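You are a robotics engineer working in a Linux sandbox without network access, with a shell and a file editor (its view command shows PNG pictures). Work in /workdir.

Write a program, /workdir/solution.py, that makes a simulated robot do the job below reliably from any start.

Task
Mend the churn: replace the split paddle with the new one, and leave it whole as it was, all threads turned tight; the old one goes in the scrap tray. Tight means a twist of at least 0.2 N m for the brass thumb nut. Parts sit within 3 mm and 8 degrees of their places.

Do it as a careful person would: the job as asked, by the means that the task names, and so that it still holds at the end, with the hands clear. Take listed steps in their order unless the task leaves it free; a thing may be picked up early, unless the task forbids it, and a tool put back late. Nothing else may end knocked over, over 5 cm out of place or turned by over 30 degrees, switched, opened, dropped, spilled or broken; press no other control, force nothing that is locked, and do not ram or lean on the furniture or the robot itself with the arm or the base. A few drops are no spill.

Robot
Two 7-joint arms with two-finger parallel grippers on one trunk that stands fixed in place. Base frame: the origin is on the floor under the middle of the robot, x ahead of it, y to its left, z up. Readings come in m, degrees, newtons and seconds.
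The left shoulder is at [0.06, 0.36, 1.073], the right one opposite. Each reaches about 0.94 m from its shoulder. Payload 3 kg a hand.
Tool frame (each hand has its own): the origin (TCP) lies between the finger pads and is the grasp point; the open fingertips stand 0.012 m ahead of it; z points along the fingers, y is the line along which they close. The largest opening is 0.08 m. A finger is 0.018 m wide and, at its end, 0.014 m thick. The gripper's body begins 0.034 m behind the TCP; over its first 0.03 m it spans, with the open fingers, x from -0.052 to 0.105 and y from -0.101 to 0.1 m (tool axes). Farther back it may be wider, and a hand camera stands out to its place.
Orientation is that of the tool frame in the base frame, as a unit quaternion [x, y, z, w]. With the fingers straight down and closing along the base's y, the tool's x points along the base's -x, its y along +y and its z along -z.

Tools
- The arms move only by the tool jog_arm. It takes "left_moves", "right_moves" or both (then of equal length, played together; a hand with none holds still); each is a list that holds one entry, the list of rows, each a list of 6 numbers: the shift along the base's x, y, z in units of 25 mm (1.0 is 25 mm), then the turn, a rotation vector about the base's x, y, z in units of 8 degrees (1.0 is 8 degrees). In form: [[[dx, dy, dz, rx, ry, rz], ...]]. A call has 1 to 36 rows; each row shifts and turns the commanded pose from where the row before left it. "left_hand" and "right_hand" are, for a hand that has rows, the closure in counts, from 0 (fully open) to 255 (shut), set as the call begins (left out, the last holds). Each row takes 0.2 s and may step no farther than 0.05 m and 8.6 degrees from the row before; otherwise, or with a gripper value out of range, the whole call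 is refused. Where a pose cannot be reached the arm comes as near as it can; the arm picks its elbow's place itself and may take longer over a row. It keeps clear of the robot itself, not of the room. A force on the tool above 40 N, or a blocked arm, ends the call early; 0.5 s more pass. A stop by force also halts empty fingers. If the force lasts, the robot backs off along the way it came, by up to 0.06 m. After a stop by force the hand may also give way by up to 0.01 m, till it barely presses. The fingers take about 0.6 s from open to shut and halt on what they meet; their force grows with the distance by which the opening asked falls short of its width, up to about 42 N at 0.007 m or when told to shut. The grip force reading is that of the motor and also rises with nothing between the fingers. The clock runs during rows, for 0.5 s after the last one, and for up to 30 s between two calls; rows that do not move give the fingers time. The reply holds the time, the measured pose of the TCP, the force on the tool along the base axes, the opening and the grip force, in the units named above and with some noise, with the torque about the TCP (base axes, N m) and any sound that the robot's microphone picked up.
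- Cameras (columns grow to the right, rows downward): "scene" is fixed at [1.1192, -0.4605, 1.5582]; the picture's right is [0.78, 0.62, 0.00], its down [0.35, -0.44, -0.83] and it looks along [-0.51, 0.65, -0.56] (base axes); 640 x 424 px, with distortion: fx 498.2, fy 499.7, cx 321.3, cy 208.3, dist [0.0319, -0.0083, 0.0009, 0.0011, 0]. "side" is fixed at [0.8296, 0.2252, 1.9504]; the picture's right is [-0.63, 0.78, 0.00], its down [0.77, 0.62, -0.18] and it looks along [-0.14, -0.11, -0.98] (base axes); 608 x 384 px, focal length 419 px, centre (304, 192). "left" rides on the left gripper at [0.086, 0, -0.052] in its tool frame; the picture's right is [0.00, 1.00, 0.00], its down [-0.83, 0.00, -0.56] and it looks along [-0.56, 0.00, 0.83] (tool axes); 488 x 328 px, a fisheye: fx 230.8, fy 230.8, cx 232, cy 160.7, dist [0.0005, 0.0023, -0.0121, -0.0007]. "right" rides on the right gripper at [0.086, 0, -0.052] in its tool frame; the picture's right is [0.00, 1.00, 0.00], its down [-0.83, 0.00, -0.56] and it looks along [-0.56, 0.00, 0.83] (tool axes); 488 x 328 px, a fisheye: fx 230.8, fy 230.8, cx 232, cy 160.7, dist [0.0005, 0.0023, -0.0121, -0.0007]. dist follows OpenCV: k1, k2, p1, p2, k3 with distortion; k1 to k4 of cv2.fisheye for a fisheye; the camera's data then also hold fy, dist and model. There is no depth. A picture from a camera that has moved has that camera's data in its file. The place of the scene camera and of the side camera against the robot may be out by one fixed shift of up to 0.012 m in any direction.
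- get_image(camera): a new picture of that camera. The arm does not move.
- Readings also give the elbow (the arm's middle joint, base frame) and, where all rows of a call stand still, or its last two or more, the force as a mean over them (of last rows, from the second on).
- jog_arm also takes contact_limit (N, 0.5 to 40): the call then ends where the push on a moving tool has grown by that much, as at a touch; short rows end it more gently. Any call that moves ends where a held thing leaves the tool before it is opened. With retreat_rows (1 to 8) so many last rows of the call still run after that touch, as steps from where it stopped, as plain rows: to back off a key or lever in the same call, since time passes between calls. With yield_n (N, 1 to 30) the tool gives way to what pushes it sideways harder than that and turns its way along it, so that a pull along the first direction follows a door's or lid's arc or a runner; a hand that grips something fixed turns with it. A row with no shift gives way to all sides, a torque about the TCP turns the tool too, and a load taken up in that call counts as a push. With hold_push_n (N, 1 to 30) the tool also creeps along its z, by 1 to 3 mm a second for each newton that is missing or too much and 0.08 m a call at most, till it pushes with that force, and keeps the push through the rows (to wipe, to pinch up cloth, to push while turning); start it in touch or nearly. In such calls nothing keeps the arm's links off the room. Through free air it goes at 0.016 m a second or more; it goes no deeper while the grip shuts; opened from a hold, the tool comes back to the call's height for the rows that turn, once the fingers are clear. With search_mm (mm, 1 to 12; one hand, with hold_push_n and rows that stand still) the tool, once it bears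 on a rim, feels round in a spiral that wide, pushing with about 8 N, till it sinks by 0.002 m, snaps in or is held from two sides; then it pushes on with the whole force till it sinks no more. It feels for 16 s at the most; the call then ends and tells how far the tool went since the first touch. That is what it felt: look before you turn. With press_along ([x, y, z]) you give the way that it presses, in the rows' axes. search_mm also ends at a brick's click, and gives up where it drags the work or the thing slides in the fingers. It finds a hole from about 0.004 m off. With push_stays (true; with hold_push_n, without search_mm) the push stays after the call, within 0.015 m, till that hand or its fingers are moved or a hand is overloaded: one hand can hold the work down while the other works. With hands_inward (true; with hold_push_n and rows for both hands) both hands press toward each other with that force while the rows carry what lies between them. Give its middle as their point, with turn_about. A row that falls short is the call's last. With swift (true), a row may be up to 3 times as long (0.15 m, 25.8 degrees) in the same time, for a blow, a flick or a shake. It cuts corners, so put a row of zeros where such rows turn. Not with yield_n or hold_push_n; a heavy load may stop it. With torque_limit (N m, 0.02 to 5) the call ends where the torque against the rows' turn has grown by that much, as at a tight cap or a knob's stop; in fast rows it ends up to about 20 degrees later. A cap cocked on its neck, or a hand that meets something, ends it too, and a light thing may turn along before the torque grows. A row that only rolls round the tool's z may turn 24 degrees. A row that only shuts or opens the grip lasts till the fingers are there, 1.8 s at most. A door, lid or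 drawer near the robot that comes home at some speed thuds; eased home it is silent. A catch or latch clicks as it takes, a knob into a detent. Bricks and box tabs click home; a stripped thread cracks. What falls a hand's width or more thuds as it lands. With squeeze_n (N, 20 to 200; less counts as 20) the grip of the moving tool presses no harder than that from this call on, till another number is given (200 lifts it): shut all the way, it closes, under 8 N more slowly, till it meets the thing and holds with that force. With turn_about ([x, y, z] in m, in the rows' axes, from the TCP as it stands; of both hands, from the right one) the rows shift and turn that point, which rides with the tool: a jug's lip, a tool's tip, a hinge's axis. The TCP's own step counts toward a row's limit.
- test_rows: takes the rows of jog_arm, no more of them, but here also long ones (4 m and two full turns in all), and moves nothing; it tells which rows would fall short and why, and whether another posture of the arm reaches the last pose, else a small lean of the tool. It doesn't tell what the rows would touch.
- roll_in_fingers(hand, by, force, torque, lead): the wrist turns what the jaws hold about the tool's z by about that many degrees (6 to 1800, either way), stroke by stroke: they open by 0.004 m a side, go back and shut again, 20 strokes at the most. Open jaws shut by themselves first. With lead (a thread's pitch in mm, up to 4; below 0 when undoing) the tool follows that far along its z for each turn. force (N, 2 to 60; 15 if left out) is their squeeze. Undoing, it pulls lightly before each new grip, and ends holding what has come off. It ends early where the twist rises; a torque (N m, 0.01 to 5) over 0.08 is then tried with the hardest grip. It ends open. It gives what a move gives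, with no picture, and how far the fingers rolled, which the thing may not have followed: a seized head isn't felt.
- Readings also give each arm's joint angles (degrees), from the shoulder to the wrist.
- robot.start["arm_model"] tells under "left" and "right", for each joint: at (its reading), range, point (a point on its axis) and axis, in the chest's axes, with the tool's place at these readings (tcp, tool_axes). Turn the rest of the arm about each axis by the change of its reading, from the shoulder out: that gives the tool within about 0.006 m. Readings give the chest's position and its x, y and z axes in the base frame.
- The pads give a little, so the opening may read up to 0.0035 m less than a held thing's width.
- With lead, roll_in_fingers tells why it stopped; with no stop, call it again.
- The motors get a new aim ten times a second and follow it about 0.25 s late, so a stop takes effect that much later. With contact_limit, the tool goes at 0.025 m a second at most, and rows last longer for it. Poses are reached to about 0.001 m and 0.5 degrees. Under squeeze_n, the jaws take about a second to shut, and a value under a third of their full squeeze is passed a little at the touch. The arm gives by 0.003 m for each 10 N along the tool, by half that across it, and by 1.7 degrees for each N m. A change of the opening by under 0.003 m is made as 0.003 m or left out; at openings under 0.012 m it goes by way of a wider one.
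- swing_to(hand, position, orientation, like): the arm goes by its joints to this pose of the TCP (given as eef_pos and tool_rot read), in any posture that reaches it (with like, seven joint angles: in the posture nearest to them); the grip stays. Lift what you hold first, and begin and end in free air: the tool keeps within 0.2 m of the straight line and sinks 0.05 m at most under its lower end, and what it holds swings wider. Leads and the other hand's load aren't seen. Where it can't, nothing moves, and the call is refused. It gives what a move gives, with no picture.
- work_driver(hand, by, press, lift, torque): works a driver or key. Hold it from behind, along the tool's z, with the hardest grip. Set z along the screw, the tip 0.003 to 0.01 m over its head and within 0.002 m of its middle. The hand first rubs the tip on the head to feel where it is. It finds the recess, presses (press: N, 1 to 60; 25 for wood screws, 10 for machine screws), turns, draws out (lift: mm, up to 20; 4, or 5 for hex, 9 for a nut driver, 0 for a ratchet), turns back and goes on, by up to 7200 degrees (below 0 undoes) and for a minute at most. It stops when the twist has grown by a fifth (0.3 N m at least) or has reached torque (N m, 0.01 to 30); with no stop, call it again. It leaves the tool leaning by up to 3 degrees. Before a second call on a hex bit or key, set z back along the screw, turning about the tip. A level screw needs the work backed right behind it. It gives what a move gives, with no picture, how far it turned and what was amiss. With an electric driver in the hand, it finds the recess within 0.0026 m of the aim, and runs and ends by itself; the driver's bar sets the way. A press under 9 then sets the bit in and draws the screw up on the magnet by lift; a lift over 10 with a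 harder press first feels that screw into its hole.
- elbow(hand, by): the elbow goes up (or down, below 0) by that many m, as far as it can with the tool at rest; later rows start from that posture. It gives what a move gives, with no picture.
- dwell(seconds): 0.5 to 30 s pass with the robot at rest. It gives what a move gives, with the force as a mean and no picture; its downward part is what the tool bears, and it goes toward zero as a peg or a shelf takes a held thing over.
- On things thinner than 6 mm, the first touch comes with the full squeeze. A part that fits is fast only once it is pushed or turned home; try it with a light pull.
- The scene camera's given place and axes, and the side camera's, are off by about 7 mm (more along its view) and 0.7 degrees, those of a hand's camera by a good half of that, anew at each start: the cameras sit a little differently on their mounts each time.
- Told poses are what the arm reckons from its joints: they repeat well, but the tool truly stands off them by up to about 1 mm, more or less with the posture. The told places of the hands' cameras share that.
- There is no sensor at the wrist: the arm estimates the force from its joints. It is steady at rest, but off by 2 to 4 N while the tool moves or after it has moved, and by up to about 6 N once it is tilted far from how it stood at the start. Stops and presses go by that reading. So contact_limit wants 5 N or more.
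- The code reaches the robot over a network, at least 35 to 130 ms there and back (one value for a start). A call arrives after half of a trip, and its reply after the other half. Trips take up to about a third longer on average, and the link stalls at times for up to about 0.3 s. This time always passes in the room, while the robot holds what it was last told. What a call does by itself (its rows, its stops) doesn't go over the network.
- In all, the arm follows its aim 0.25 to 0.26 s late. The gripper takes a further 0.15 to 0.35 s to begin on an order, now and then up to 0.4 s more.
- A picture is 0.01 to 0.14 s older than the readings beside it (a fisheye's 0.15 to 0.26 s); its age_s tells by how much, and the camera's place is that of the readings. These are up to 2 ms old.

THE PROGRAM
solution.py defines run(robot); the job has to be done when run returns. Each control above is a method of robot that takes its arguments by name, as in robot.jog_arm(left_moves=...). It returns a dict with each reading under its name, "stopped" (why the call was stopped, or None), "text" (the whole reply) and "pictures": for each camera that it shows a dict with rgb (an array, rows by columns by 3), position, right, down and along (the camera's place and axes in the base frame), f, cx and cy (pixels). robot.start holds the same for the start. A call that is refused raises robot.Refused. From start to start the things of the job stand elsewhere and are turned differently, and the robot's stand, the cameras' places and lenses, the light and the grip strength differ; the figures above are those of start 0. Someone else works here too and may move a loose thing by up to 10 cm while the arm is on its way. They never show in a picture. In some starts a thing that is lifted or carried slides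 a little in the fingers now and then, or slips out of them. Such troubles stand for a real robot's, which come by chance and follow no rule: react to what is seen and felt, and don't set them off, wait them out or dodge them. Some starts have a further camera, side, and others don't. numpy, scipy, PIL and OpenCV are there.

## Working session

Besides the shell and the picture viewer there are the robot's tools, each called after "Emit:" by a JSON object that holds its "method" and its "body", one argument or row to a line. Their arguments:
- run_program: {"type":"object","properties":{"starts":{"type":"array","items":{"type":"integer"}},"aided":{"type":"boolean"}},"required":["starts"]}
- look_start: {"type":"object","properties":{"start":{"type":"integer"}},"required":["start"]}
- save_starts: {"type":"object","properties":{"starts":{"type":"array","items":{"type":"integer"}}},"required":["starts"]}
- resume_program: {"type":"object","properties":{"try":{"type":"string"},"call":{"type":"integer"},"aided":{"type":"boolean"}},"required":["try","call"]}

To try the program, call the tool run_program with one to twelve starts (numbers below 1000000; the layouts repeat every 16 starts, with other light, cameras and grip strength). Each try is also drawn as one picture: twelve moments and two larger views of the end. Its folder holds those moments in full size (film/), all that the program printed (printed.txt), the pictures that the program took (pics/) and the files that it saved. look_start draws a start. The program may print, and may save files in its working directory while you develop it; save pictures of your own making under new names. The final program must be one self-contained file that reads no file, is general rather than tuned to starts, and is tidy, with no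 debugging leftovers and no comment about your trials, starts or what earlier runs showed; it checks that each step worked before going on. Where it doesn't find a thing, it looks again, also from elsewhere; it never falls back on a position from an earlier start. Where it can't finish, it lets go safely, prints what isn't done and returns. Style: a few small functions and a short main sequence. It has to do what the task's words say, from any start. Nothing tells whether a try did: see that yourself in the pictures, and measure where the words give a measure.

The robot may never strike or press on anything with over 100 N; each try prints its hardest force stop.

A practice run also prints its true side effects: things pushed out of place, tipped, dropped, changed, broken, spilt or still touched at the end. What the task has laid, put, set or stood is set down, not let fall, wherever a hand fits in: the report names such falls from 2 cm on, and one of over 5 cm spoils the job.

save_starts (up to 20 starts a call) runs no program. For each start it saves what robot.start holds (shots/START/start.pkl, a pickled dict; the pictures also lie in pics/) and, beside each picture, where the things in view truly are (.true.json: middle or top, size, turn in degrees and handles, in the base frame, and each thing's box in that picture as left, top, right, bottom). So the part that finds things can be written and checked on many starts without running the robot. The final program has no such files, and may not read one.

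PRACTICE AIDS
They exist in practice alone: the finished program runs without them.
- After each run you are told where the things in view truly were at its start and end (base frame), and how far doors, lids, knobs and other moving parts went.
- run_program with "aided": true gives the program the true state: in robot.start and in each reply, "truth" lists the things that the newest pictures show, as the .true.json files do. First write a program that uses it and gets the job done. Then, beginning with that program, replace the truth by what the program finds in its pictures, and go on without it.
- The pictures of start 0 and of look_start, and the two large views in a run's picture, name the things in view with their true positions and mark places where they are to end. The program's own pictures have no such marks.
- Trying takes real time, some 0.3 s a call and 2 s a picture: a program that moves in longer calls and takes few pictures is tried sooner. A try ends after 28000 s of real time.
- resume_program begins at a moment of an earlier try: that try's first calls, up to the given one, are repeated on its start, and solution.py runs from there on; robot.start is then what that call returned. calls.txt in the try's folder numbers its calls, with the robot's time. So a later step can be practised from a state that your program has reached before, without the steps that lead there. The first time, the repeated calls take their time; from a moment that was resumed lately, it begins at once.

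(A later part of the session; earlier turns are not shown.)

Emit:
{"method": "run_program", "body": {
  "starts": [14,20,21,24,26,30,38,42,43,57,58,59],
  "aided": true
}}

```text
start 14: the program ran to its end; ended at 336 s after 186 calls; force stops 0; side effects: none; picture: runs/029_start14/film.png
truly, at the start (base frame, m): new paddle middle [0.657, -0.218, 0.882], turned -62.0 degrees; brass thumb nut middle [0.68, 0.05, 1.017], turned -90.0 degrees; split paddle middle [0.68, 0.05, 0.986], turned -90.0 degrees; scrap tray top [0.794, 0.23, 0.864], turned -85.0 degrees
truly, at the end (base frame, m): new paddle middle [0.68, 0.05, 0.986], turned -90.0 degrees; brass thumb nut middle [0.68, 0.05, 1.017], turned -35.0 degrees; split paddle middle [0.795, 0.232, 0.886], turned -85.0 degrees; scrap tray top [0.794, 0.23, 0.864], turned -85.0 degrees
truly, parts that move: ripening tomato tray slides from 0 (shut) to 270 (open) mm: 0 at the start, 0 to 0 on the way, 0 at the end; keeper tray slides from 0 (shut) to 270 (open) mm: 0.1 at the start, 0.1 to 0.1 on the way, 0.1 at the end; pippin tray slides from 0 (shut) to 270 (open) mm: 0 at the start, 0 to 0 on the way, 0 at the end; pearmain tray slides from 0 (shut) to 270 (open) mm: 0 at the start, 0 to 0 on the way, 0 at the end; produce scale pan slides from -1 (shut) to 14 (open) mm: 0 at the start, 0 to 0 on the way, 0 at the end; winter lemon tray slides from 0 (shut) to 270 (open) mm: 0 at the start, 0 to 0 on the way, 0 at the end; early quince tray slides from 0 (shut) to 270 (open) mm: 0 at the start, 0 to 0 on the way, 0 at the end
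#183 The thumb nut is home and stands a twist of 0.45 N m.
#183 The churn is mended.
robot time 336.4

start 20: the program ran to its end; ended at 375 s after 203 calls; force stops 0; side effects: none; picture: runs/029_start20/film.png
truly, at the start (base frame, m): new paddle middle [0.802, -0.18, 0.882], turned 114.0 degrees; brass thumb nut middle [0.68, 0.05, 1.017], turned -90.0 degrees; split paddle middle [0.68, 0.05, 0.986], turned -90.0 degrees; scrap tray top [0.697, 0.249, 0.864], turned -93.0 degrees; scrap tray middle [0.697, 0.249, 0.871], turned -93.0 degrees
truly, at the end (base frame, m): new paddle middle [0.68, 0.05, 0.986], turned 179.0 degrees; brass thumb nut middle [0.68, 0.05, 1.017], turned -63.0 degrees; split paddle middle [0.696, 0.249, 0.886], turned -93.0 degrees; scrap tray top [0.697, 0.249, 0.864], turned -93.0 degrees
truly, parts that move: ripening tomato tray slides from 0 (shut) to 270 (open) mm: 0 at the start, 0 to 0 on the way, 0 at the end; keeper tray slides from 0 (shut) to 270 (open) mm: 0.1 at the start, 0.1 to 0.1 on the way, 0.1 at the end; winter lemon tray slides from 0 (shut) to 270 (open) mm: 0 at the start, 0 to 0 on the way, 0 at the end; early quince tray slides from 0 (shut) to 270 (open) mm: 0 at the start, 0 to 0 on the way, 0 at the end; pippin tray slides from 0 (shut) to 270 (open) mm: 0 at the start, 0 to 0 on the way, 0 at the end; pearmain tray slides from 0 (shut) to 270 (open) mm: 0 at the start, 0 to 0 on the way, 0 at the end; produce scale pan slides from -1 (shut) to 14 (open) mm: 0 at the start, 0 to 0 on the way, 0 at the end
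#88 the new paddle slipped out of the fingers; looking for it
#200 The thumb nut is home and stands a twist of 0.33 N m.
#200 The churn is mended.
robot time 375.4

start 21: the program ran to its end; ended at 295 s after 167 calls; force stops 0; side effects: none; picture: runs/029_start21/film.png
truly, at the start (base frame, m): new paddle middle [0.67, -0.081, 0.882], turned 50.0 degrees; brass thumb nut middle [0.68, 0.05, 1.017], turned -90.0 degrees; split paddle middle [0.68, 0.05, 0.986], turned -90.0 degrees; scrap tray top [0.761, 0.342, 0.864], turned -101.0 degrees; scrap tray middle [0.761, 0.342, 0.871], turned -101.0 degrees
truly, at the end (base frame, m): new paddle middle [0.68, 0.05, 0.986], turned 90.0 degrees; brass thumb nut middle [0.68, 0.05, 1.017], turned -22.0 degrees; split paddle middle [0.761, 0.344, 0.886], turned -101.0 degrees; scrap tray top [0.761, 0.342, 0.864], turned -101.0 degrees
truly, parts that move: ripening tomato tray slides from 0 (shut) to 270 (open) mm: 0 at the start, 0 to 0 on the way, 0 at the end; keeper tray slides from 0 (shut) to 270 (open) mm: 0.1 at the start, 0.1 to 0.1 on the way, 0.1 at the end; pippin tray slides from 0 (shut) to 270 (open) mm: 0 at the start, 0 to 0 on the way, 0 at the end; pearmain tray slides from 0 (shut) to 270 (open) mm: 0 at the start, 0 to 0 on the way, 0 at the end; winter lemon tray slides from 0 (shut) to 270 (open) mm: 0 at the start, 0 to 0 on the way, 0 at the end
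#164 The thumb nut is home and stands a twist of 0.40 N m.
#164 The churn is mended.
robot time 295.4

start 24: the program ran to its end; ended at 332 s after 179 calls; force stops 0; side effects: none; picture: runs/029_start24/film.png
truly, at the start (base frame, m): new paddle middle [0.775, 0.135, 0.882], turned -154.0 degrees; brass thumb nut middle [0.63, 0.2, 1.017], turned -90.0 degrees; split paddle middle [0.63, 0.2, 0.986], turned -90.0 degrees; scrap tray top [0.65, 0.384, 0.864], turned -80.0 degrees
truly, at the end (base frame, m): new paddle middle [0.63, 0.2, 0.986], turned -90.0 degrees; brass thumb nut middle [0.63, 0.2, 1.017], turned 64.0 degrees; split paddle middle [0.652, 0.383, 0.886], turned -80.0 degrees; scrap tray top [0.65, 0.384, 0.864], turned -80.0 degrees; scrap tray middle [0.65, 0.384, 0.871], turned -80.0 degrees
truly, parts that move: keeper tray slides from 0 (shut) to 270 (open) mm: 0.1 at the start, 0.1 to 0.1 on the way, 0.1 at the end; ripening tomato tray slides from 0 (shut) to 270 (open) mm: 0 at the start, 0 to 0 on the way, 0 at the end; winter lemon tray slides from 0 (shut) to 270 (open) mm: 0 at the start, 0 to 0 on the way, 0 at the end; early quince tray slides from 0 (shut) to 270 (open) mm: 0 at the start, 0 to 0 on the way, 0 at the end; pippin tray slides from 0 (shut) to 270 (open) mm: 0 at the start, 0 to 0 on the way, 0 at the end; pearmain tray slides from 0 (shut) to 270 (open) mm: 0 at the start, 0 to 0 on the way, 0 at the end; produce scale pan slides from -1 (shut) to 14 (open) mm: 0 at the start, 0 to 0 on the way, 0 at the end
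#87 the new paddle slipped out of the fingers; looking for it
#176 The thumb nut is home and stands a twist of 0.37 N m.
#176 The churn is mended.
robot time 332.2

start 26: the program ran to its end; ended at 395 s after 197 calls; force stops 0; side effects: none; picture: runs/029_start26/film.png
truly, at the start (base frame, m): new paddle middle [0.711, -0.148, 0.882], turned -116.0 degrees; brass thumb nut middle [0.68, 0.1, 1.017], turned -90.0 degrees; split paddle middle [0.68, 0.1, 0.986], turned -90.0 degrees; scrap tray top [0.822, 0.3, 0.864], turned -72.0 degrees
truly, at the end (base frame, m): new paddle middle [0.68, 0.1, 0.986], turned -91.0 degrees; brass thumb nut middle [0.68, 0.1, 1.017], turned -40.0 degrees; split paddle middle [0.822, 0.298, 0.886], turned -101.0 degrees; scrap tray top [0.822, 0.3, 0.864], turned -72.0 degrees
truly, parts that move: keeper tray slides from 0 (shut) to 270 (open) mm: 0.1 at the start, 0.1 to 0.1 on the way, 0.1 at the end; ripening tomato tray slides from 0 (shut) to 270 (open) mm: 0 at the start, 0 to 0 on the way, 0 at the end; pippin tray slides from 0 (shut) to 270 (open) mm: 0 at the start, 0 to 0 on the way, 0 at the end; pearmain tray slides from 0 (shut) to 270 (open) mm: 0 at the start, 0 to 0 on the way, 0 at the end; produce scale pan slides from -1 (shut) to 14 (open) mm: 0 at the start, 0 to 0 on the way, 0 at the end; winter lemon tray slides from 0 (shut) to 270 (open) mm: 0 at the start, 0 to 0 on the way, 0 at the end; early quince tray slides from 0 (shut) to 270 (open) mm: 0 at the start, 0 to 0 on the way, 0 at the end
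#85 the new paddle slipped out of the fingers; looking for it
#98 the new paddle slipped out of the fingers; looking for it
#194 The thumb nut is home and stands a twist of 0.45 N m.
#194 The churn is mended.
robot time 395.2

start 30: the program ran to its end; ended at 299 s after 171 calls; force stops 0; side effects: none; picture: runs/029_start30/film.png
truly, at the start (base frame, m): new paddle middle [0.657, -0.218, 0.882], turned -62.0 degrees; brass thumb nut middle [0.68, 0.05, 1.017], turned -90.0 degrees; split paddle middle [0.68, 0.05, 0.986], turned -90.0 degrees; scrap tray top [0.794, 0.23, 0.864], turned -85.0 degrees
truly, at the end (base frame, m): new paddle middle [0.68, 0.05, 0.986], turned -90.0 degrees; brass thumb nut middle [0.68, 0.05, 1.017], turned 88.0 degrees; split paddle middle [0.793, 0.229, 0.886], turned -85.0 degrees; scrap tray top [0.794, 0.23, 0.864], turned -85.0 degrees
truly, parts that move: ripening tomato tray slides from 0 (shut) to 270 (open) mm: 0 at the start, 0 to 0 on the way, 0 at the end; keeper tray slides from 0 (shut) to 270 (open) mm: 0.1 at the start, 0.1 to 0.1 on the way, 0.1 at the end; winter lemon tray slides from 0 (shut) to 270 (open) mm: 0 at the start, 0 to 0 on the way, 0 at the end; early quince tray slides from 0 (shut) to 270 (open) mm: 0 at the start, 0 to 0 on the way, 0 at the end; pippin tray slides from 0 (shut) to 270 (open) mm: 0 at the start, 0 to 0 on the way, 0 at the end; produce scale pan slides from -1 (shut) to 14 (open) mm: 0 at the start, 0 to 0 on the way, 0 at the end; pearmain tray slides from 0 (shut) to 270 (open) mm: 0 at the start, 0 to 0 on the way, 0 at the end
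#168 The thumb nut is home and stands a twist of 0.47 N m.
#168 The churn is mended.
robot time 299.4

start 38: the program ran to its end; ended at 325 s after 187 calls; force stops 0; side effects: none; picture: runs/029_start38/film.png
truly, at the start (base frame, m): new paddle middle [0.747, -0.127, 0.882], turned -144.0 degrees; brass thumb nut middle [0.68, 0.15, 1.017], turned -90.0 degrees; split paddle middle [0.68, 0.15, 0.986], turned -90.0 degrees; scrap tray top [0.753, 0.389, 0.864], turned -99.0 degrees
truly, at the end (base frame, m): new paddle middle [0.68, 0.15, 0.986], turned -180.0 degrees; brass thumb nut middle [0.68, 0.15, 1.017], turned 130.0 degrees; split paddle middle [0.753, 0.391, 0.886], turned -98.0 degrees; scrap tray top [0.753, 0.389, 0.864], turned -99.0 degrees
truly, parts that move: ripening tomato tray slides from 0 (shut) to 270 (open) mm: 0 at the start, 0 to 0 on the way, 0 at the end; keeper tray slides from 0 (shut) to 270 (open) mm: 0.1 at the start, 0.1 to 0.1 on the way, 0.1 at the end; winter lemon tray slides from 0 (shut) to 270 (open) mm: 0 at the start, 0 to 0 on the way, 0 at the end; early quince tray slides from 0 (shut) to 270 (open) mm: 0 at the start, 0 to 0 on the way, 0 at the end; pippin tray slides from 0 (shut) to 270 (open) mm: 0 at the start, 0 to 0 on the way, 0 at the end; pearmain tray slides from 0 (shut) to 270 (open) mm: 0 at the start, 0 to 0 on the way, 0 at the end
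#59 the thumb nut slipped out of the fingers; looking for it
#184 The thumb nut is home and stands a twist of 0.43 N m.
#184 The churn is mended.
robot time 325.2

start 42: the program ran to its end; ended at 357 s after 187 calls; force stops 0; side effects: none; picture: runs/029_start42/film.png
truly, at the start (base frame, m): new paddle middle [0.711, -0.148, 0.882], turned -116.0 degrees; brass thumb nut middle [0.68, 0.1, 1.017], turned -90.0 degrees; split paddle middle [0.68, 0.1, 0.986], turned -90.0 degrees; scrap tray top [0.822, 0.3, 0.864], turned -72.0 degrees
truly, at the end (base frame, m): new paddle middle [0.68, 0.1, 0.986], turned -90.0 degrees; brass thumb nut middle [0.68, 0.1, 1.017], turned 80.0 degrees; split paddle middle [0.823, 0.301, 0.886], turned -102.0 degrees; scrap tray top [0.822, 0.3, 0.864], turned -72.0 degrees
truly, parts that move: ripening tomato tray slides from 0 (shut) to 270 (open) mm: 0 at the start, 0 to 0 on the way, 0 at the end; keeper tray slides from 0 (shut) to 270 (open) mm: 0.1 at the start, 0.1 to 0.1 on the way, 0.1 at the end; pippin tray slides from 0 (shut) to 270 (open) mm: 0 at the start, 0 to 0 on the way, 0 at the end; pearmain tray slides from 0 (shut) to 270 (open) mm: 0 at the start, 0 to 0 on the way, 0 at the end; produce scale pan slides from -1 (shut) to 14 (open) mm: 0 at the start, 0 to 0 on the way, 0 at the end; winter lemon tray slides from 0 (shut) to 270 (open) mm: 0 at the start, 0 to 0 on the way, 0 at the end; early quince tray slides from 0 (shut) to 270 (open) mm: 0 at the start, 0 to 0 on the way, 0 at the end
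#91 the new paddle slipped out of the fingers; looking for it
#184 The thumb nut is home and stands a twist of 0.38 N m.
#184 The churn is mended.
robot time 356.9

start 43: the program ran to its end; ended at 342 s after 190 calls; force stops 0; side effects: none; picture: runs/029_start43/film.png
truly, at the start (base frame, m): new paddle middle [0.821, -0.094, 0.882], turned 18.0 degrees; brass thumb nut middle [0.68, 0.1, 1.017], turned -90.0 degrees; split paddle middle [0.68, 0.1, 0.986], turned -90.0 degrees; scrap tray top [0.726, 0.371, 0.864], turned -96.0 degrees; scrap tray middle [0.726, 0.371, 0.871], turned -96.0 degrees
truly, at the end (base frame, m): new paddle middle [0.68, 0.1, 0.986], turned 90.0 degrees; brass thumb nut middle [0.68, 0.1, 1.017], turned 61.0 degrees; split paddle middle [0.728, 0.37, 0.886], turned -96.0 degrees; scrap tray top [0.726, 0.371, 0.864], turned -96.0 degrees
truly, parts that move: keeper tray slides from 0 (shut) to 270 (open) mm: 0.1 at the start, 0.1 to 0.1 on the way, 0.1 at the end; ripening tomato tray slides from 0 (shut) to 270 (open) mm: 0 at the start, 0 to 0 on the way, 0 at the end; winter lemon tray slides from 0 (shut) to 270 (open) mm: 0 at the start, 0 to 0 on the way, 0 at the end; early quince tray slides from 0 (shut) to 270 (open) mm: 0 at the start, 0 to 0 on the way, 0 at the end; pippin tray slides from 0 (shut) to 270 (open) mm: 0 at the start, 0 to 0 on the way, 0 at the end; pearmain tray slides from 0 (shut) to 270 (open) mm: 0 at the start, 0 to 0 on the way, 0 at the end; produce scale pan slides from -1 (shut) to 14 (open) mm: 0 at the start, 0 to 0 on the way, 0 at the end
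#110 the thumb nut slipped out of the fingers; looking for it
#187 The thumb nut is home and stands a twist of 0.38 N m.
#187 The churn is mended.
robot time 341.8

start 57: the program ran to its end; ended at 378 s after 199 calls; force stops 0; side effects: none; picture: runs/029_start57/film.png
truly, at the start (base frame, m): new paddle middle [0.851, -0.03, 0.882], turned -10.0 degrees; brass thumb nut middle [0.68, 0.05, 1.017], turned -90.0 degrees; split paddle middle [0.68, 0.05, 0.986], turned -90.0 degrees; scrap tray top [0.746, 0.23, 0.864], turned -96.0 degrees; scrap tray middle [0.746, 0.23, 0.871], turned -96.0 degrees
truly, at the end (base frame, m): new paddle middle [0.68, 0.05, 0.986], turned 0.0 degrees; brass thumb nut middle [0.68, 0.05, 1.017], turned 74.0 degrees; split paddle middle [0.749, 0.232, 0.886], turned -96.0 degrees; scrap tray top [0.746, 0.23, 0.864], turned -96.0 degrees
truly, parts that move: keeper tray slides from 0 (shut) to 270 (open) mm: 0.1 at the start, 0.1 to 0.1 on the way, 0.1 at the end; ripening tomato tray slides from 0 (shut) to 270 (open) mm: 0 at the start, 0 to 0 on the way, 0 at the end; winter lemon tray slides from 0 (shut) to 270 (open) mm: 0 at the start, 0 to 0 on the way, 0 at the end; early quince tray slides from 0 (shut) to 270 (open) mm: 0 at the start, 0 to 0 on the way, 0 at the end; pippin tray slides from 0 (shut) to 270 (open) mm: 0 at the start, 0 to 0 on the way, 0 at the end; pearmain tray slides from 0 (shut) to 270 (open) mm: 0 at the start, 0 to 0 on the way, 0 at the end; produce scale pan slides from -1 (shut) to 14 (open) mm: 0 at the start, 0 to 0 on the way, 0 at the end
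#72 the split paddle slipped out of the fingers; looking for it
#196 The thumb nut is home and stands a twist of 0.34 N m.
#196 The churn is mended.
robot time 378.1

start 58: the program ran to its end; ended at 300 s after 178 calls; force stops 0; side effects: none; picture: runs/029_start58/film.png
truly, at the start (base frame, m): new paddle middle [0.711, -0.148, 0.882], turned -116.0 degrees; brass thumb nut middle [0.68, 0.1, 1.017], turned -90.0 degrees; split paddle middle [0.68, 0.1, 0.986], turned -90.0 degrees; scrap tray top [0.822, 0.3, 0.864], turned -72.0 degrees; scrap tray middle [0.822, 0.3, 0.871], turned -72.0 degrees
truly, at the end (base frame, m): new paddle middle [0.68, 0.1, 0.986], turned -90.0 degrees; brass thumb nut middle [0.68, 0.1, 1.017], turned -52.0 degrees; split paddle middle [0.823, 0.298, 0.886], turned -102.0 degrees; scrap tray top [0.822, 0.3, 0.864], turned -72.0 degrees
truly, parts that move: keeper tray slides from 0 (shut) to 270 (open) mm: 0.1 at the start, 0.1 to 0.1 on the way, 0.1 at the end; ripening tomato tray slides from 0 (shut) to 270 (open) mm: 0 at the start, 0 to 0 on the way, 0 at the end; pippin tray slides from 0 (shut) to 270 (open) mm: 0 at the start, 0 to 0 on the way, 0 at the end; pearmain tray slides from 0 (shut) to 270 (open) mm: 0 at the start, 0 to 0 on the way, 0 at the end; produce scale pan slides from -1 (shut) to 14 (open) mm: 0 at the start, 0 to 0 on the way, 0 at the end; winter lemon tray slides from 0 (shut) to 270 (open) mm: 0 at the start, 0 to 0 on the way, 0 at the end; early quince tray slides from 0 (shut) to 270 (open) mm: 0 at the start, 0 to 0 on the way, 0 at the end
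#175 The thumb nut is home and stands a twist of 0.66 N m.
#175 The churn is mended.
robot time 300.1

start 59: the program ran to its end; ended at 324 s after 183 calls; force stops 0; side effects: none; picture: runs/029_start59/film.png
truly, at the start (base frame, m): new paddle middle [0.821, -0.094, 0.882], turned 18.0 degrees; brass thumb nut middle [0.68, 0.1, 1.017], turned -90.0 degrees; split paddle middle [0.68, 0.1, 0.986], turned -90.0 degrees; scrap tray top [0.726, 0.371, 0.864], turned -96.0 degrees; scrap tray middle [0.726, 0.371, 0.871], turned -96.0 degrees
truly, at the end (base frame, m): new paddle middle [0.68, 0.1, 0.986], turned 0.0 degrees; brass thumb nut middle [0.68, 0.1, 1.017], turned -71.0 degrees; split paddle middle [0.728, 0.369, 0.886], turned -96.0 degrees; scrap tray top [0.726, 0.371, 0.864], turned -96.0 degrees
truly, parts that move: ripening tomato tray slides from 0 (shut) to 270 (open) mm: 0 at the start, 0 to 0 on the way, 0 at the end; keeper tray slides from 0 (shut) to 270 (open) mm: 0.1 at the start, 0.1 to 0.1 on the way, 0.1 at the end; pippin tray slides from 0 (shut) to 270 (open) mm: 0 at the start, 0 to 0 on the way, 0 at the end; pearmain tray slides from 0 (shut) to 270 (open) mm: 0 at the start, 0 to 0 on the way, 0 at the end; winter lemon tray slides from 0 (shut) to 270 (open) mm: 0 at the start, 0 to 0 on the way, 0 at the end; produce scale pan slides from -1 (shut) to 14 (open) mm: 0 at the start, 0 to 0 on the way, 0 at the end; early quince tray slides from 0 (shut) to 270 (open) mm: 0 at the start, 0 to 0 on the way, 0 at the end
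#180 The thumb nut is home and stands a twist of 0.45 N m.
#180 The churn is mended.
robot time 324.3
```

View /workdir/runs/029_start26/film.png

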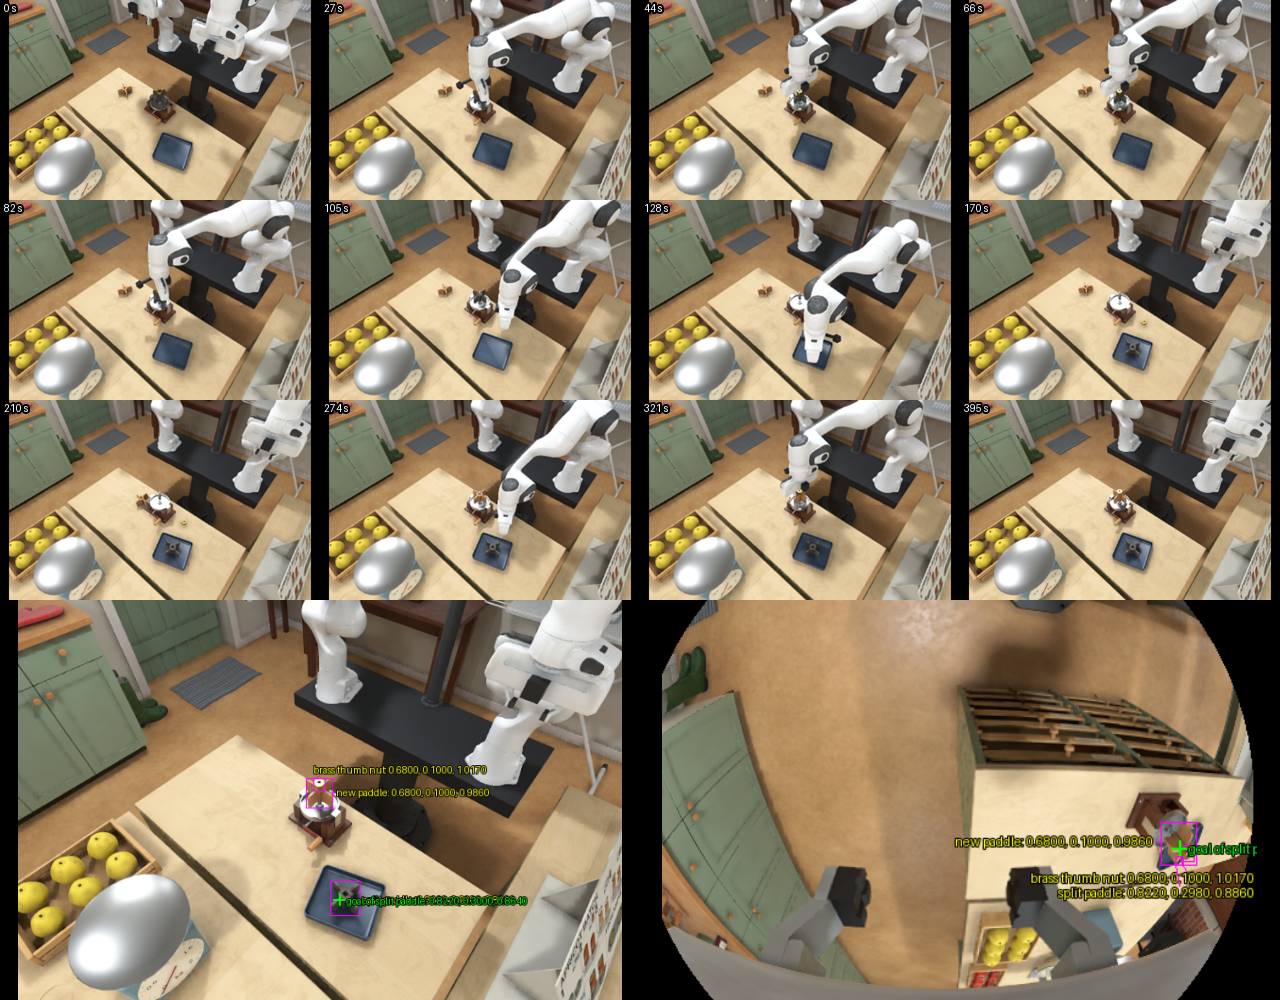

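```bash
cd /workdir; cp -r src dev/src_v3; awk '/^#78 /{f=1} /^#112 /{f=0} f' runs/029_start26/log.txt | cut -c1-260
```

```text
#78 t144.6 R get_ n0 d[0.0,0.0,0.0,0.0,0.0,0.0] {'camera': 'right'} -> [712.7,-149.2,944.3,18.9,-7.1,0.2] F[-1.7,0.3,-1.3] T[0.02,-0.16,0.03] w0.0541 g0.1 q7 -2.1 
      truth {'new paddle': ([0.711, -0.148, 0.882], -116.0, 0), 'thumb nut': ([0.66, 0.25, 0.869], -35.0, 0), 'split paddle': ([0.822, 0.298, 0.886], -101.0, 0), 'scrap tray': ([0.822, 0.3, 0.864], -72.0, None)}
      find new paddle: ([710.7, -148.0, 859.8, 63.7, 0.0, 0.0], 'mid', [710.7, -148.0, 881.8], 'tilt 0') support 0.67 cpu 0.1
#79 t145.7 R jog_ n1 d[-2.2,0.4,-0.0,0.0,-0.0,-0.3] {} -> [710.6,-148.4,944.6,18.9,-7.1,0.2] F[0.0,1.4,-1.5] T[0.03,-0.15,0.03] w0.0541 g0.0 q7 -1.9 
#80 t148.2 R jog_ n10 d[0.0,0.0,-49.8,0.0,-0.0,-0.0] {'contact_limit': 8} -> [710.5,-148.6,894.1,18.9,-7.0,0.2] F[0.8,1.9,0.9] T[-0.11,0.2,0.12] w0.0541 g0.0 q7 -2.0 
#81 t149.9 R jog_ n1 d[0.0,0.0,0.0,0.0,0.0,0.0] {'right_hand': 255} -> [710.5,-148.5,894.3,18.4,-7.0,0.1] F[0.9,1.7,1.1] T[-0.08,0.19,0.19] w0.0369 g40.5 q7 -1.5 
#82 t151.2 R jog_ n1 d[0.0,0.0,0.0,0.0,0.0,0.0] {'right_hand': 142} -> [710.5,-148.5,894.3,18.4,-7.0,0.1] F[0.9,1.9,1.0] T[-0.09,0.2,0.19] w0.0369 g19.5 q7 -1.5 
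#83 t154.0 R jog_ n11 d[0.0,0.0,50.0,0.0,-0.0,-0.0] {'contact_limit': 15} -> [710.9,-148.7,944.2,18.4,-7.1,0.2] F[-1.1,1.8,-2.5] T[-0.01,-0.08,-0.17] w0.0369 g20.4 q7 -1.3 
#84 t155.6 R jog_ n14 d[-30.5,248.2,124.4,-0.0,0.0,26.5] {} -> [708.1,-125.3,1069.7,21.0,-6.9,-0.1] F[0.0,-0.2,0.6] T[0.13,0.07,0.16] w0.0348 g0.0 q7 -1.2 STOP stopped in row 5 (right hand): the held thing left the tool; the commanded pose is now the measured 
      | heard: thud
#85 t156.7 R dwel n0 d[0.0,0.0,0.0,0.0,0.0,0.0] {'seconds': 0.5} -> [708.6,-124.9,1069.6,21.0,-6.9,0.0] F[0.0,0.3,-0.7] T[-0.01,0.1,0.17] w0.0348 g0.1 q7 -1.3 
>>> the new paddle slipped out of the fingers; looking for it
#86 t157.7 R jog_ n1 d[0.0,0.0,0.0,0.0,0.0,0.0] {'right_hand': 112} -> [708.6,-124.8,1069.6,21.0,-6.9,0.0] F[0.0,0.3,-0.8] T[-0.02,0.09,0.16] w0.0447 g0.2 q7 -1.3 
#87 t157.7 R get_ n0 d[0.0,0.0,0.0,0.0,0.0,0.0] {'camera': 'right'} -> [708.6,-124.8,1069.6,21.0,-6.9,0.0] F[0.0,0.3,-0.8] T[-0.02,0.09,0.16] w0.0447 g0.2 q7 -1.3 
      truth {'new paddle': ([0.701, -0.152, 0.882], -123.0, 0), 'thumb nut': ([0.66, 0.25, 0.869], -35.0, 0), 'split paddle': ([0.822, 0.298, 0.886], -101.0, 0), 'scrap tray': ([0.822, 0.3, 0.864], -72.0, None)}
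      find new paddle: ([700.4, -152.9, 859.0, 56.9, 0.0, 0.0], 'mid', [700.4, -152.9, 881.0], 'tilt 0') support 0.91 cpu 8.4
      plan left w 0.0368 open 0.054 hand [700.4, -152.9, 894.0, 11.9, -14.0, 0.0] cpu 0.1
#88 t170.0 R jog_ n16 d[-288.1,-294.7,180.3,-1.1,6.7,-21.0] {} -> [419.0,-419.6,1250.2,-0.2,0.2,-0.0] F[2.3,2.4,-2.3] T[-0.09,0.44,0.09] w0.0447 g0.1 q7 -2.6 
#89 t175.9 L jog_ n26 d[280.4,-572.9,-306.0,1.4,-13.9,11.9] {'left_hand': 83} -> [700.1,-153.4,944.5,11.7,-13.9,0.1] F[0.7,-1.2,-1.2] T[0.18,-0.01,0.08] w0.0538 g0.1 q7 63.0 
#90 t175.9 L get_ n0 d[0.0,0.0,0.0,0.0,0.0,0.0] {'camera': 'left'} -> [700.1,-153.4,944.5,11.7,-13.9,0.1] F[0.7,-1.2,-1.2] T[0.18,-0.01,0.08] w0.0538 g0.1 q7 63.0 
      truth {'new paddle': ([0.701, -0.152, 0.882], -123.0, 0), 'thumb nut': ([0.66, 0.25, 0.869], -35.0, 0), 'split paddle': ([0.822, 0.298, 0.886], -101.0, 0), 'scrap tray': ([0.822, 0.3, 0.864], -72.0, None)}
      find new paddle: ([701.5, -151.4, 858.7, 57.0, 0.0, 0.0], 'mid', [701.5, -151.4, 880.7], 'tilt 0') support 0.78 cpu 8.6
#91 t185.4 L jog_ n1 d[1.1,1.5,-0.2,0.0,-0.0,0.1] {} -> [701.5,-152.0,944.9,11.7,-13.9,-0.0] F[0.9,-0.1,-0.4] T[0.04,0.04,0.09] w0.0538 g0.0 q7 62.7 
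#92 t186.2 L jog_ n1 d[-0.0,0.4,-0.8,0.0,-0.1,0.2] {} -> [700.9,-151.4,943.8,12.3,-13.9,0.0] F[0.2,-0.5,0.1] T[0.1,-0.06,0.1] w0.0538 g0.1 q7 63.4 
#93 t188.9 L jog_ n11 d[0.0,0.0,-50.1,0.0,-0.0,0.0] {'contact_limit': 8} -> [701.3,-151.4,893.8,12.1,-14.0,0.0] F[-0.6,-0.7,-0.9] T[0.2,-0.12,0.21] w0.0538 g0.0 q7 65.6 
#94 t190.7 L jog_ n1 d[0.0,0.0,0.0,0.0,0.0,0.0] {'left_hand': 255} -> [701.4,-151.4,893.0,12.3,-13.9,0.0] F[0.0,-0.6,-0.8] T[0.19,-0.07,0.22] w0.0369 g40.1 q7 65.6 
#95 t192.0 L jog_ n1 d[0.0,0.0,0.0,0.0,0.0,0.0] {'left_hand': 142} -> [701.4,-151.4,893.0,12.3,-13.9,0.0] F[-0.2,-0.7,-0.8] T[0.2,-0.1,0.22] w0.0369 g20.3 q7 65.6 
#96 t194.8 L jog_ n11 d[0.0,0.0,50.0,0.0,-0.0,0.0] {'contact_limit': 15} -> [701.1,-151.6,942.6,12.3,-13.9,0.0] F[-0.5,0.1,-1.5] T[0.1,0.03,0.04] w0.0369 g19.6 q7 64.0 
#97 t197.3 L jog_ n13 d[-21.3,251.2,126.6,-0.1,0.1,32.9] {} -> [681.5,58.8,1071.0,39.4,-13.9,0.1] F[-0.7,-0.1,-1.0] T[0.13,-0.02,0.06] w0.0359 g0.0 q7 79.5 STOP stopped in row 10 (left hand): the held thing left the tool; the commanded pose is now the measured
      | heard: thud
#98 t198.4 R dwel n0 d[0.0,0.0,0.0,0.0,0.0,0.0] {'seconds': 0.5} -> [419.4,-419.7,1249.9,-0.2,0.2,-0.0] F[-0.2,1.3,-0.7] T[0.0,0.0,0.02] w0.0447 g0.1 q7 -2.6 
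>>> the new paddle slipped out of the fingers; looking for it
#99 t199.4 L jog_ n1 d[0.0,0.0,0.0,0.0,0.0,0.0] {'left_hand': 112} -> [681.6,58.8,1070.6,39.3,-13.9,0.3] F[-0.5,-0.4,-1.8] T[0.14,0.01,0.1] w0.045 g0.1 q7 79.4 
#100 t199.4 L get_ n0 d[0.0,0.0,0.0,0.0,0.0,0.0] {'camera': 'left'} -> [681.6,58.8,1070.6,39.3,-13.9,0.3] F[-0.5,-0.4,-1.8] T[0.14,0.01,0.1] w0.045 g0.1 q7 79.4 
      truth {'new paddle': ([0.702, -0.013, 0.888], -96.0, 14), 'thumb nut': ([0.66, 0.25, 0.869], -35.0, 0), 'split paddle': ([0.822, 0.298, 0.886], -101.0, 0), 'scrap tray': ([0.822, 0.3, 0.871], -72.0, 0)}
      find new paddle: ([700.1, -8.6, 863.7, 84.6, -10.2, 9.4], 'mid', [703.3, -12.8, 885.1], 'tilt 14') support 0.94 cpu 6.7
      plan right w 0.0368 open 0.054 hand [705.2, -15.2, 897.7, 130.6, -20.8, -0.7] cpu 0.1
#101 t210.3 L jog_ n17 d[-261.5,361.2,179.0,-4.7,12.8,-39.4] {} -> [419.4,419.5,1249.5,0.0,0.1,0.0] F[-0.7,-1.0,-1.3] T[0.19,-0.01,0.02] w0.045 g0.1 q7 -7.1 
#102 t216.3 R jog_ n25 d[285.2,404.8,-302.3,14.8,-7.4,130.5] {'right_hand': 83} -> [703.9,-14.4,948.4,130.5,-20.7,-0.5] F[1.4,2.4,1.7] T[-0.11,0.23,0.29] w0.0538 g0.0 q7 -116.0 
#103 t216.3 R get_ n0 d[0.0,0.0,0.0,0.0,0.0,0.0] {'camera': 'right'} -> [703.9,-14.4,948.4,130.5,-20.7,-0.5] F[1.4,2.4,1.7] T[-0.11,0.23,0.29] w0.0538 g0.0 q7 -116.0 
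      truth {'new paddle': ([0.702, -0.013, 0.888], -96.0, 14), 'thumb nut': ([0.66, 0.25, 0.869], -35.0, 0), 'split paddle': ([0.822, 0.298, 0.886], -101.0, 0), 'scrap tray': ([0.822, 0.3, 0.871], -72.0, 0)}
      find new paddle: ([699.6, -10.1, 866.8, -3.7, 9.8, 10.1], 'mid', [703.0, -14.2, 888.1], 'tilt 14') support 0.81 cpu 8.9
      plan left w 0.0368 open 0.054 hand [705.0, -16.6, 900.7, -49.6, 7.0, 0.0] cpu 0.1
#104 t230.8 R jog_ n24 d[-285.2,-404.8,302.3,-14.8,7.4,-130.5] {} -> [419.2,-419.8,1249.3,0.0,0.2,0.2] F[0.4,3.4,-0.9] T[-0.25,0.12,0.01] w0.0538 g0.0 q7 -2.6 
#105 t236.5 L jog_ n23 d[285.0,-436.6,-299.3,2.9,6.2,-49.6] {'left_hand': 83} -> [704.9,-16.2,950.5,-49.6,7.0,-0.1] F[-1.3,0.3,0.3] T[-0.12,-0.08,-0.07] w0.0538 g0.2 q7 -13.8 
#106 t236.5 L get_ n0 d[0.0,0.0,0.0,0.0,0.0,0.0] {'camera': 'left'} -> [704.9,-16.2,950.5,-49.6,7.0,-0.1] F[-1.3,0.3,0.3] T[-0.12,-0.08,-0.07] w0.0538 g0.2 q7 -13.8 
      truth {'new paddle': ([0.702, -0.013, 0.888], -96.0, 14), 'thumb nut': ([0.66, 0.25, 0.869], -35.0, 0), 'split paddle': ([0.822, 0.298, 0.886], -101.0, 0), 'scrap tray': ([0.822, 0.3, 0.871], -72.0, 0)}
      find new paddle: ([699.2, -10.2, 864.5, -3.8, 9.7, 9.6], 'mid', [702.5, -14.1, 885.9], 'tilt 14') support 0.78 cpu 8.5
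#107 t245.8 L jog_ n1 d[-0.5,0.2,-2.1,-0.5,-0.1,0.0] {} -> [705.0,-16.2,948.7,-49.6,6.6,-0.2] F[0.0,1.1,-1.5] T[-0.18,0.07,-0.01] w0.0538 g0.0 q7 -13.7 
#108 t248.7 L jog_ n11 d[0.0,0.0,-50.1,-0.0,-0.0,0.0] {'contact_limit': 8} -> [704.8,-15.9,897.8,-49.6,6.6,-0.2] F[0.6,1.1,-1.4] T[-0.12,0.15,0.14] w0.0538 g0.1 q7 -13.3 
#109 t250.2 L jog_ n1 d[0.0,0.0,0.0,0.0,0.0,0.0] {'left_hand': 255} -> [704.8,-15.9,897.5,-49.6,6.6,-0.2] F[0.3,1.5,-1.3] T[-0.18,0.13,0.14] w0.0369 g39.8 q7 -13.3 
#110 t251.5 L jog_ n1 d[0.0,0.0,0.0,0.0,0.0,0.0] {'left_hand': 142} -> [704.8,-15.9,897.5,-49.6,6.6,-0.2] F[0.3,1.5,-1.3] T[-0.17,0.11,0.15] w0.0369 g20.0 q7 -13.3 
#111 t254.3 L jog_ n11 d[0.0,0.0,50.0,-0.0,-0.0,-0.0] {'contact_limit': 15} -> [704.7,-16.0,947.2,-49.6,6.6,-0.2] F[-0.4,0.0,-1.2] T[0.0,0.06,-0.02] w0.0369 g20.5 q7 -13.8 
```

```bash
cd /workdir; cat dev/ed.py; awk 'length>120{print FILENAME":"FNR": "length}' src/*.py; python3 -m pyflakes solution.py 2>&1 | head; cat dev/mock.py | head -120; grep -n "\.wood" dev/*.py | grep -v src_v | head -20
```

```text
def sub(f,a,b):
    f='/workdir/src/'+f
    s=open(f).read(); assert s.count(a)==1,(f,a,s.count(a)); open(f,'w').write(s.replace(a,b))
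def between(f,a,b,new):
    f='/workdir/src/'+f
    s=open(f).read(); assert s.count(a)==1,(f,a); i=s.index(a); j=s.index(b,i) if b else len(s); open(f,'w').write(s[:i]+new+s[j:])
src/b_shapes.py:87: 123
src/b_shapes.py:116: 121
src/c_vision.py:115: 122
src/d_arm.py:23: 126
src/e_job.py:35: 125
src/e_job.py:36: 126
src/e_job.py:165: 123
src/e_job.py:284: 122
python3.13: No module named pyflakes
import sys
from copy import deepcopy
exec(open('dev/lib.py').read())
S0=pickle.load(open('shots/0/start.pkl','rb'))
LAY=[]
for i in range(16):
    tr=start_truth(i); s=pickle.load(open(f'shots/{i}/start.pkl','rb'))
    LAY.append((tr,{k:tool_of(s,k) for k in('left','right')}))
class Mock:
    class Refused(Exception): pass
    def __init__(s,i,rng=None):
        tr,s.T=deepcopy(LAY[i]); s.w={'left':.08,'right':.08}; s.t=0; s.held={}; s.turns=6.7; s.n=0; s.minroom=1; s.pics=0; s.log=[]
        ch=pose((*tr['split paddle']['centre'][:2],.86))
        s.P={'churn':ch,'split paddle':ch@PADDLE_SEAT,'thumb nut':ch@NUT_SEAT,'new paddle':pose((*tr['new paddle']['centre'][:2],.86),tr['new paddle']['yaw']),'scrap tray':pose((*(tr['scrap tray'].get('top') or tr['scrap tray']['centre'])[:2],.86),tr['scrap tray']['yaw'])}
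        if rng is not None:
            while 1:
                a=rng.uniform(0,6.28); T=pose(np.array([np.cos(a),np.sin(a),0])*rng.uniform(.03,.1))@s.P['new paddle']@pose(yaw=rng.uniform(0,90)); r=T[:3,3]-ch[:3,3]
                if -.05<r[0]<.25 and abs(r[1])<.41 and clearance(T[:3,3][None],[(CHURN,ch),(TRAY,s.P['scrap tray'])])[0]>.05: break
            s.P['new paddle']=T
        s.start=dict(s.reply(),arm_model=S0['arm_model'],pictures={'left':0,'right':0}); s.start['chest position']=S0['chest position']
    def reply(s,stopped=None):
        r={'stopped':stopped,'time':s.t,'text':''}
        for k in s.T: r.update({k+'_eef_pos':s.T[k][:3,3].copy(),k+'_tool_rot':Rotation.from_matrix(s.T[k][:3,:3]).as_quat(),k+'_gripper_width':s.w[k],k+'_gripper_force':20*(k in s.held),k+'_ft_torque':[0,0,getattr(s,'tw',0)*(s.w[k]<.03)]})
        return r
    def get_image(s,camera): s.t+=.6; s.pics+=1; return dict(s.reply(),pictures={camera:0})
    def roll_in_fingers(s,**k): s.t+=10; return dict(s.reply(),**{'fingers rolled':5})
    def jog_arm(s,**k):
        side='left' if 'left_moves' in k else 'right'; rows=np.array(k[side+'_moves'][0]); s.t+=.6; s.n+=1; arm=Arm.__new__(Arm); arm.shoulder=np.array([.06,.36 if side=='left' else -.36,1.073]); arm.sign=1 if side=='left' else -1
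        assert 1<=len(rows)<=36
        if side+'_hand' in k:
            w=.08*(1-k[side+'_hand']/255); s.t+=.6*(len(rows)==1)
            if side in s.held and w<s.w[side]: pass
            elif w>.01: s.held.pop(side,None); s.w[side]=w; s.tw=0
            else:
                s.w[side]=0
                for n,T in s.P.items():
                    d=(inv(T)@s.T[side])[:3,3]
                    if n=='thumb nut' and norm(d-[0,0,.016])<.006 or 'paddle' in n and (abs(norm(d[:2])-.031)<.004 or norm(d[:2])<.004) and abs(d[2]-.032)<.006:
                        s.w[side]=.0272 if 'nut' in n else .006 if norm(d[:2])>.02 else .0368; s.held[side]=(n,inv(s.T[side])@T)
        for r in rows:
            sh,an=norm(r[:3])*.025,norm(r[3:])*8
            if sh>.05 or an>(24 if norm(r[3:5])<.05 and sh<.001 else 8.6): raise s.Refused(f'row {r}')
            s.t+=max(.2,sh/.025 if 'contact_limit' in k else 0)
            T=s.T[side].copy(); T[:3,3]+=r[:3]*.025; T[:3,:3]=Rotation.from_rotvec(r[3:]*8,degrees=True).as_matrix()@T[:3,:3]
            n,H=s.held.get(side,(None,0)); ch=s.P['churn']
            onstud=n=='thumb nut' and norm(s.P[n][:2,3]-ch[:2,3])<.002 and s.P[n][2,3]<1.017
            if onstud:
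                if s.turns>0 and r[2]>.1 and abs(r[5])<.01: return s.reply('contact')
                s.turns=max(0,s.turns-r[5]*8/360)
                s.tw=.4*(s.turns>6.0 and r[5]<0); s.turns=min(s.turns,6.0) if r[5]<0 else s.turns
            if n:
                N=T@H; floor=.86
                if norm(N[:2,3]-ch[:2,3])<.003: floor=.964 if 'paddle' in n else 1.0155 if s.turns==0 and abs(r[5])<1 else 1.0
                elif norm(N[:2,3]-s.P['scrap tray'][:2,3])<.05: floor=.864
                if N[2,3]<floor-1e-4 and r[2]<0:
                    T[2,3]+=floor-N[2,3]; s.T[side]=T; s.P[n]=T@H; return s.reply('contact')
                s.P[n]=N
                if onstud and s.turns>0 and r[5]<0: s.P[n][2,3]=1.008+(6-s.turns)*.00125
            s.T[side]=T
            if arm.spare_reach(T)<-.003: s.log.append(('reach',side,round(arm.spare_reach(T),3)))
            if abs(arm.numbers(T)[3]-arm.middle_yaw(T))>160: s.log.append(('twist',side))
            sh={'churn':CHURN,'scrap tray':TRAY,'thumb nut':NUT}
            s.minroom=min(s.minroom,hand_room(T,s.w[side],[(sh.get(m,PADDLE),P) for m,P in s.P.items() if m!=n and norm(P[:3,3]-T[:3,3])>.06 or m=='churn']))
        return s.reply()
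class View:
    def __init__(s,p,tool,o,m,w): s.tool=tool
    def visible(s,*a): return None
def mount_from_fingers(v): return MOUNT,1
def wood_colour(v): return 0
def adjust(a,b,d): return np.zeros(len(d)),1
def find(v,t,o): return find_near(v,t,t.place,o)[0] if t.place is not None else R.P[t.name].copy(),1
def find_near(v,t,g,o):
    T=min(turned(R.P[t.name],90),key=lambda T:norm(turn_between(T,g))) if t.name!='thumb nut' else pose(R.P[t.name][:3,3],heading(g))
    return T,1*close(T,g,.015,10)
def find_in_hand(v,t,g): return v.tool@inv(g),1
def bare_wood(v,a,o):
    x,y=np.meshgrid(np.arange(*a[0],CELL),np.arange(*a[1],CELL),indexing='ij'); c=R.P['churn'][:3,3]
    return np.dstack([x,y,x*0+.86]),np.min([x-c[0]+.09,c[0]+.29-x,.45-abs(y-c[1])],0)
_plan=plan
def plan(job,thing,*a):
    r=_plan(job,thing,*a)
    if thing is job.new: R.choice=(R.choice or ())+(r[0].side,round(np.degrees(np.arccos(-r[1].pose[2,2]))),r[1].width)
    return r
N=int(sys.argv[1]); rng=np.random.default_rng(0) if len(sys.argv)>2 else None
for i in range(N):
    R=Mock(i%16,rng); R.choice=None; rel=(R.P['new paddle']-R.P['churn'])[:2,3]; t=time.time(); run(R)
    print(i,'churn',R.P['churn'][:2,3],'rel',rel.round(3),R.choice,'t %.0f calls %d pics %d room %.3f cpu %.1f'%(R.t,R.n,R.pics,R.minroom,time.time()-t),R.log[:3])
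dev/c6.py:7:    v=e['view']; c=np.log(cv2.GaussianBlur(v.image,(0,0),.7)+8)-v.wood
dev/c7.py:13:        if seen[key]<=(4 if vis>.7 else 2): D.append(dict(run=e['run'],n=e['n'],name=name,args=(e['pic'],e['tool'],e['w'],v.mount,v.wood),others=others,area=f['area'],t=t,vis=vis))
dev/n3.py:16:        col=np.log(np.maximum(v.sample(v.pixels(apply(inv(v.camera)@T,G))[None])[0],0)+8)-v.wood
dev/n3.py:18:        co=np.log(np.maximum(v.sample(ring_[None])[0],0)+8)-v.wood
dev/n5.py:10:        e=v.visible(NUT,T,others); print(a,'tint',th.cue(v.colour(apply(T,.75*e[:,:3]*MM+.25*middle(NUT))[None])).mean().round(2),len(e),'dist',norm((T-v.camera)[:3,3]).round(2),v.wood.round(2),[(x[:3,3]*1e3).round().tolist() for x in c[::3]])
dev/n6.py:6:        if e['n']<8 or e['n']%3==0: print('  ',e['n'],e['side'][0],'z %.2f seen %.2f'%(e['tool'][2,3],s.mean()),np.round(np.r_[v.wood[1],np.diff(v.wood)],2) if s.any() else None)
dev/p4.py:7:    job.wood=[p[::5,::5] for p in bare_wood(None,job.nut.area+(.02,-.02),None)]
dev/p6.py:5:    job.wood=[p[::5,::5] for p in bare_wood(None,job.nut.area+(.02,-.02),None)]
dev/solution_v1.py:708:    places, bare = job.wood
dev/solution_v1.py:936:            job.wood = [part[::5, ::5] for part in bare_wood(view, job.nut.area + (0.02, -0.02), job.around())]
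dev/t18.py:11:    job.wood=[p[::5,::5] for p in bare_wood(arm.view,job.nut.area+(.02,-.02),job.around())]
```

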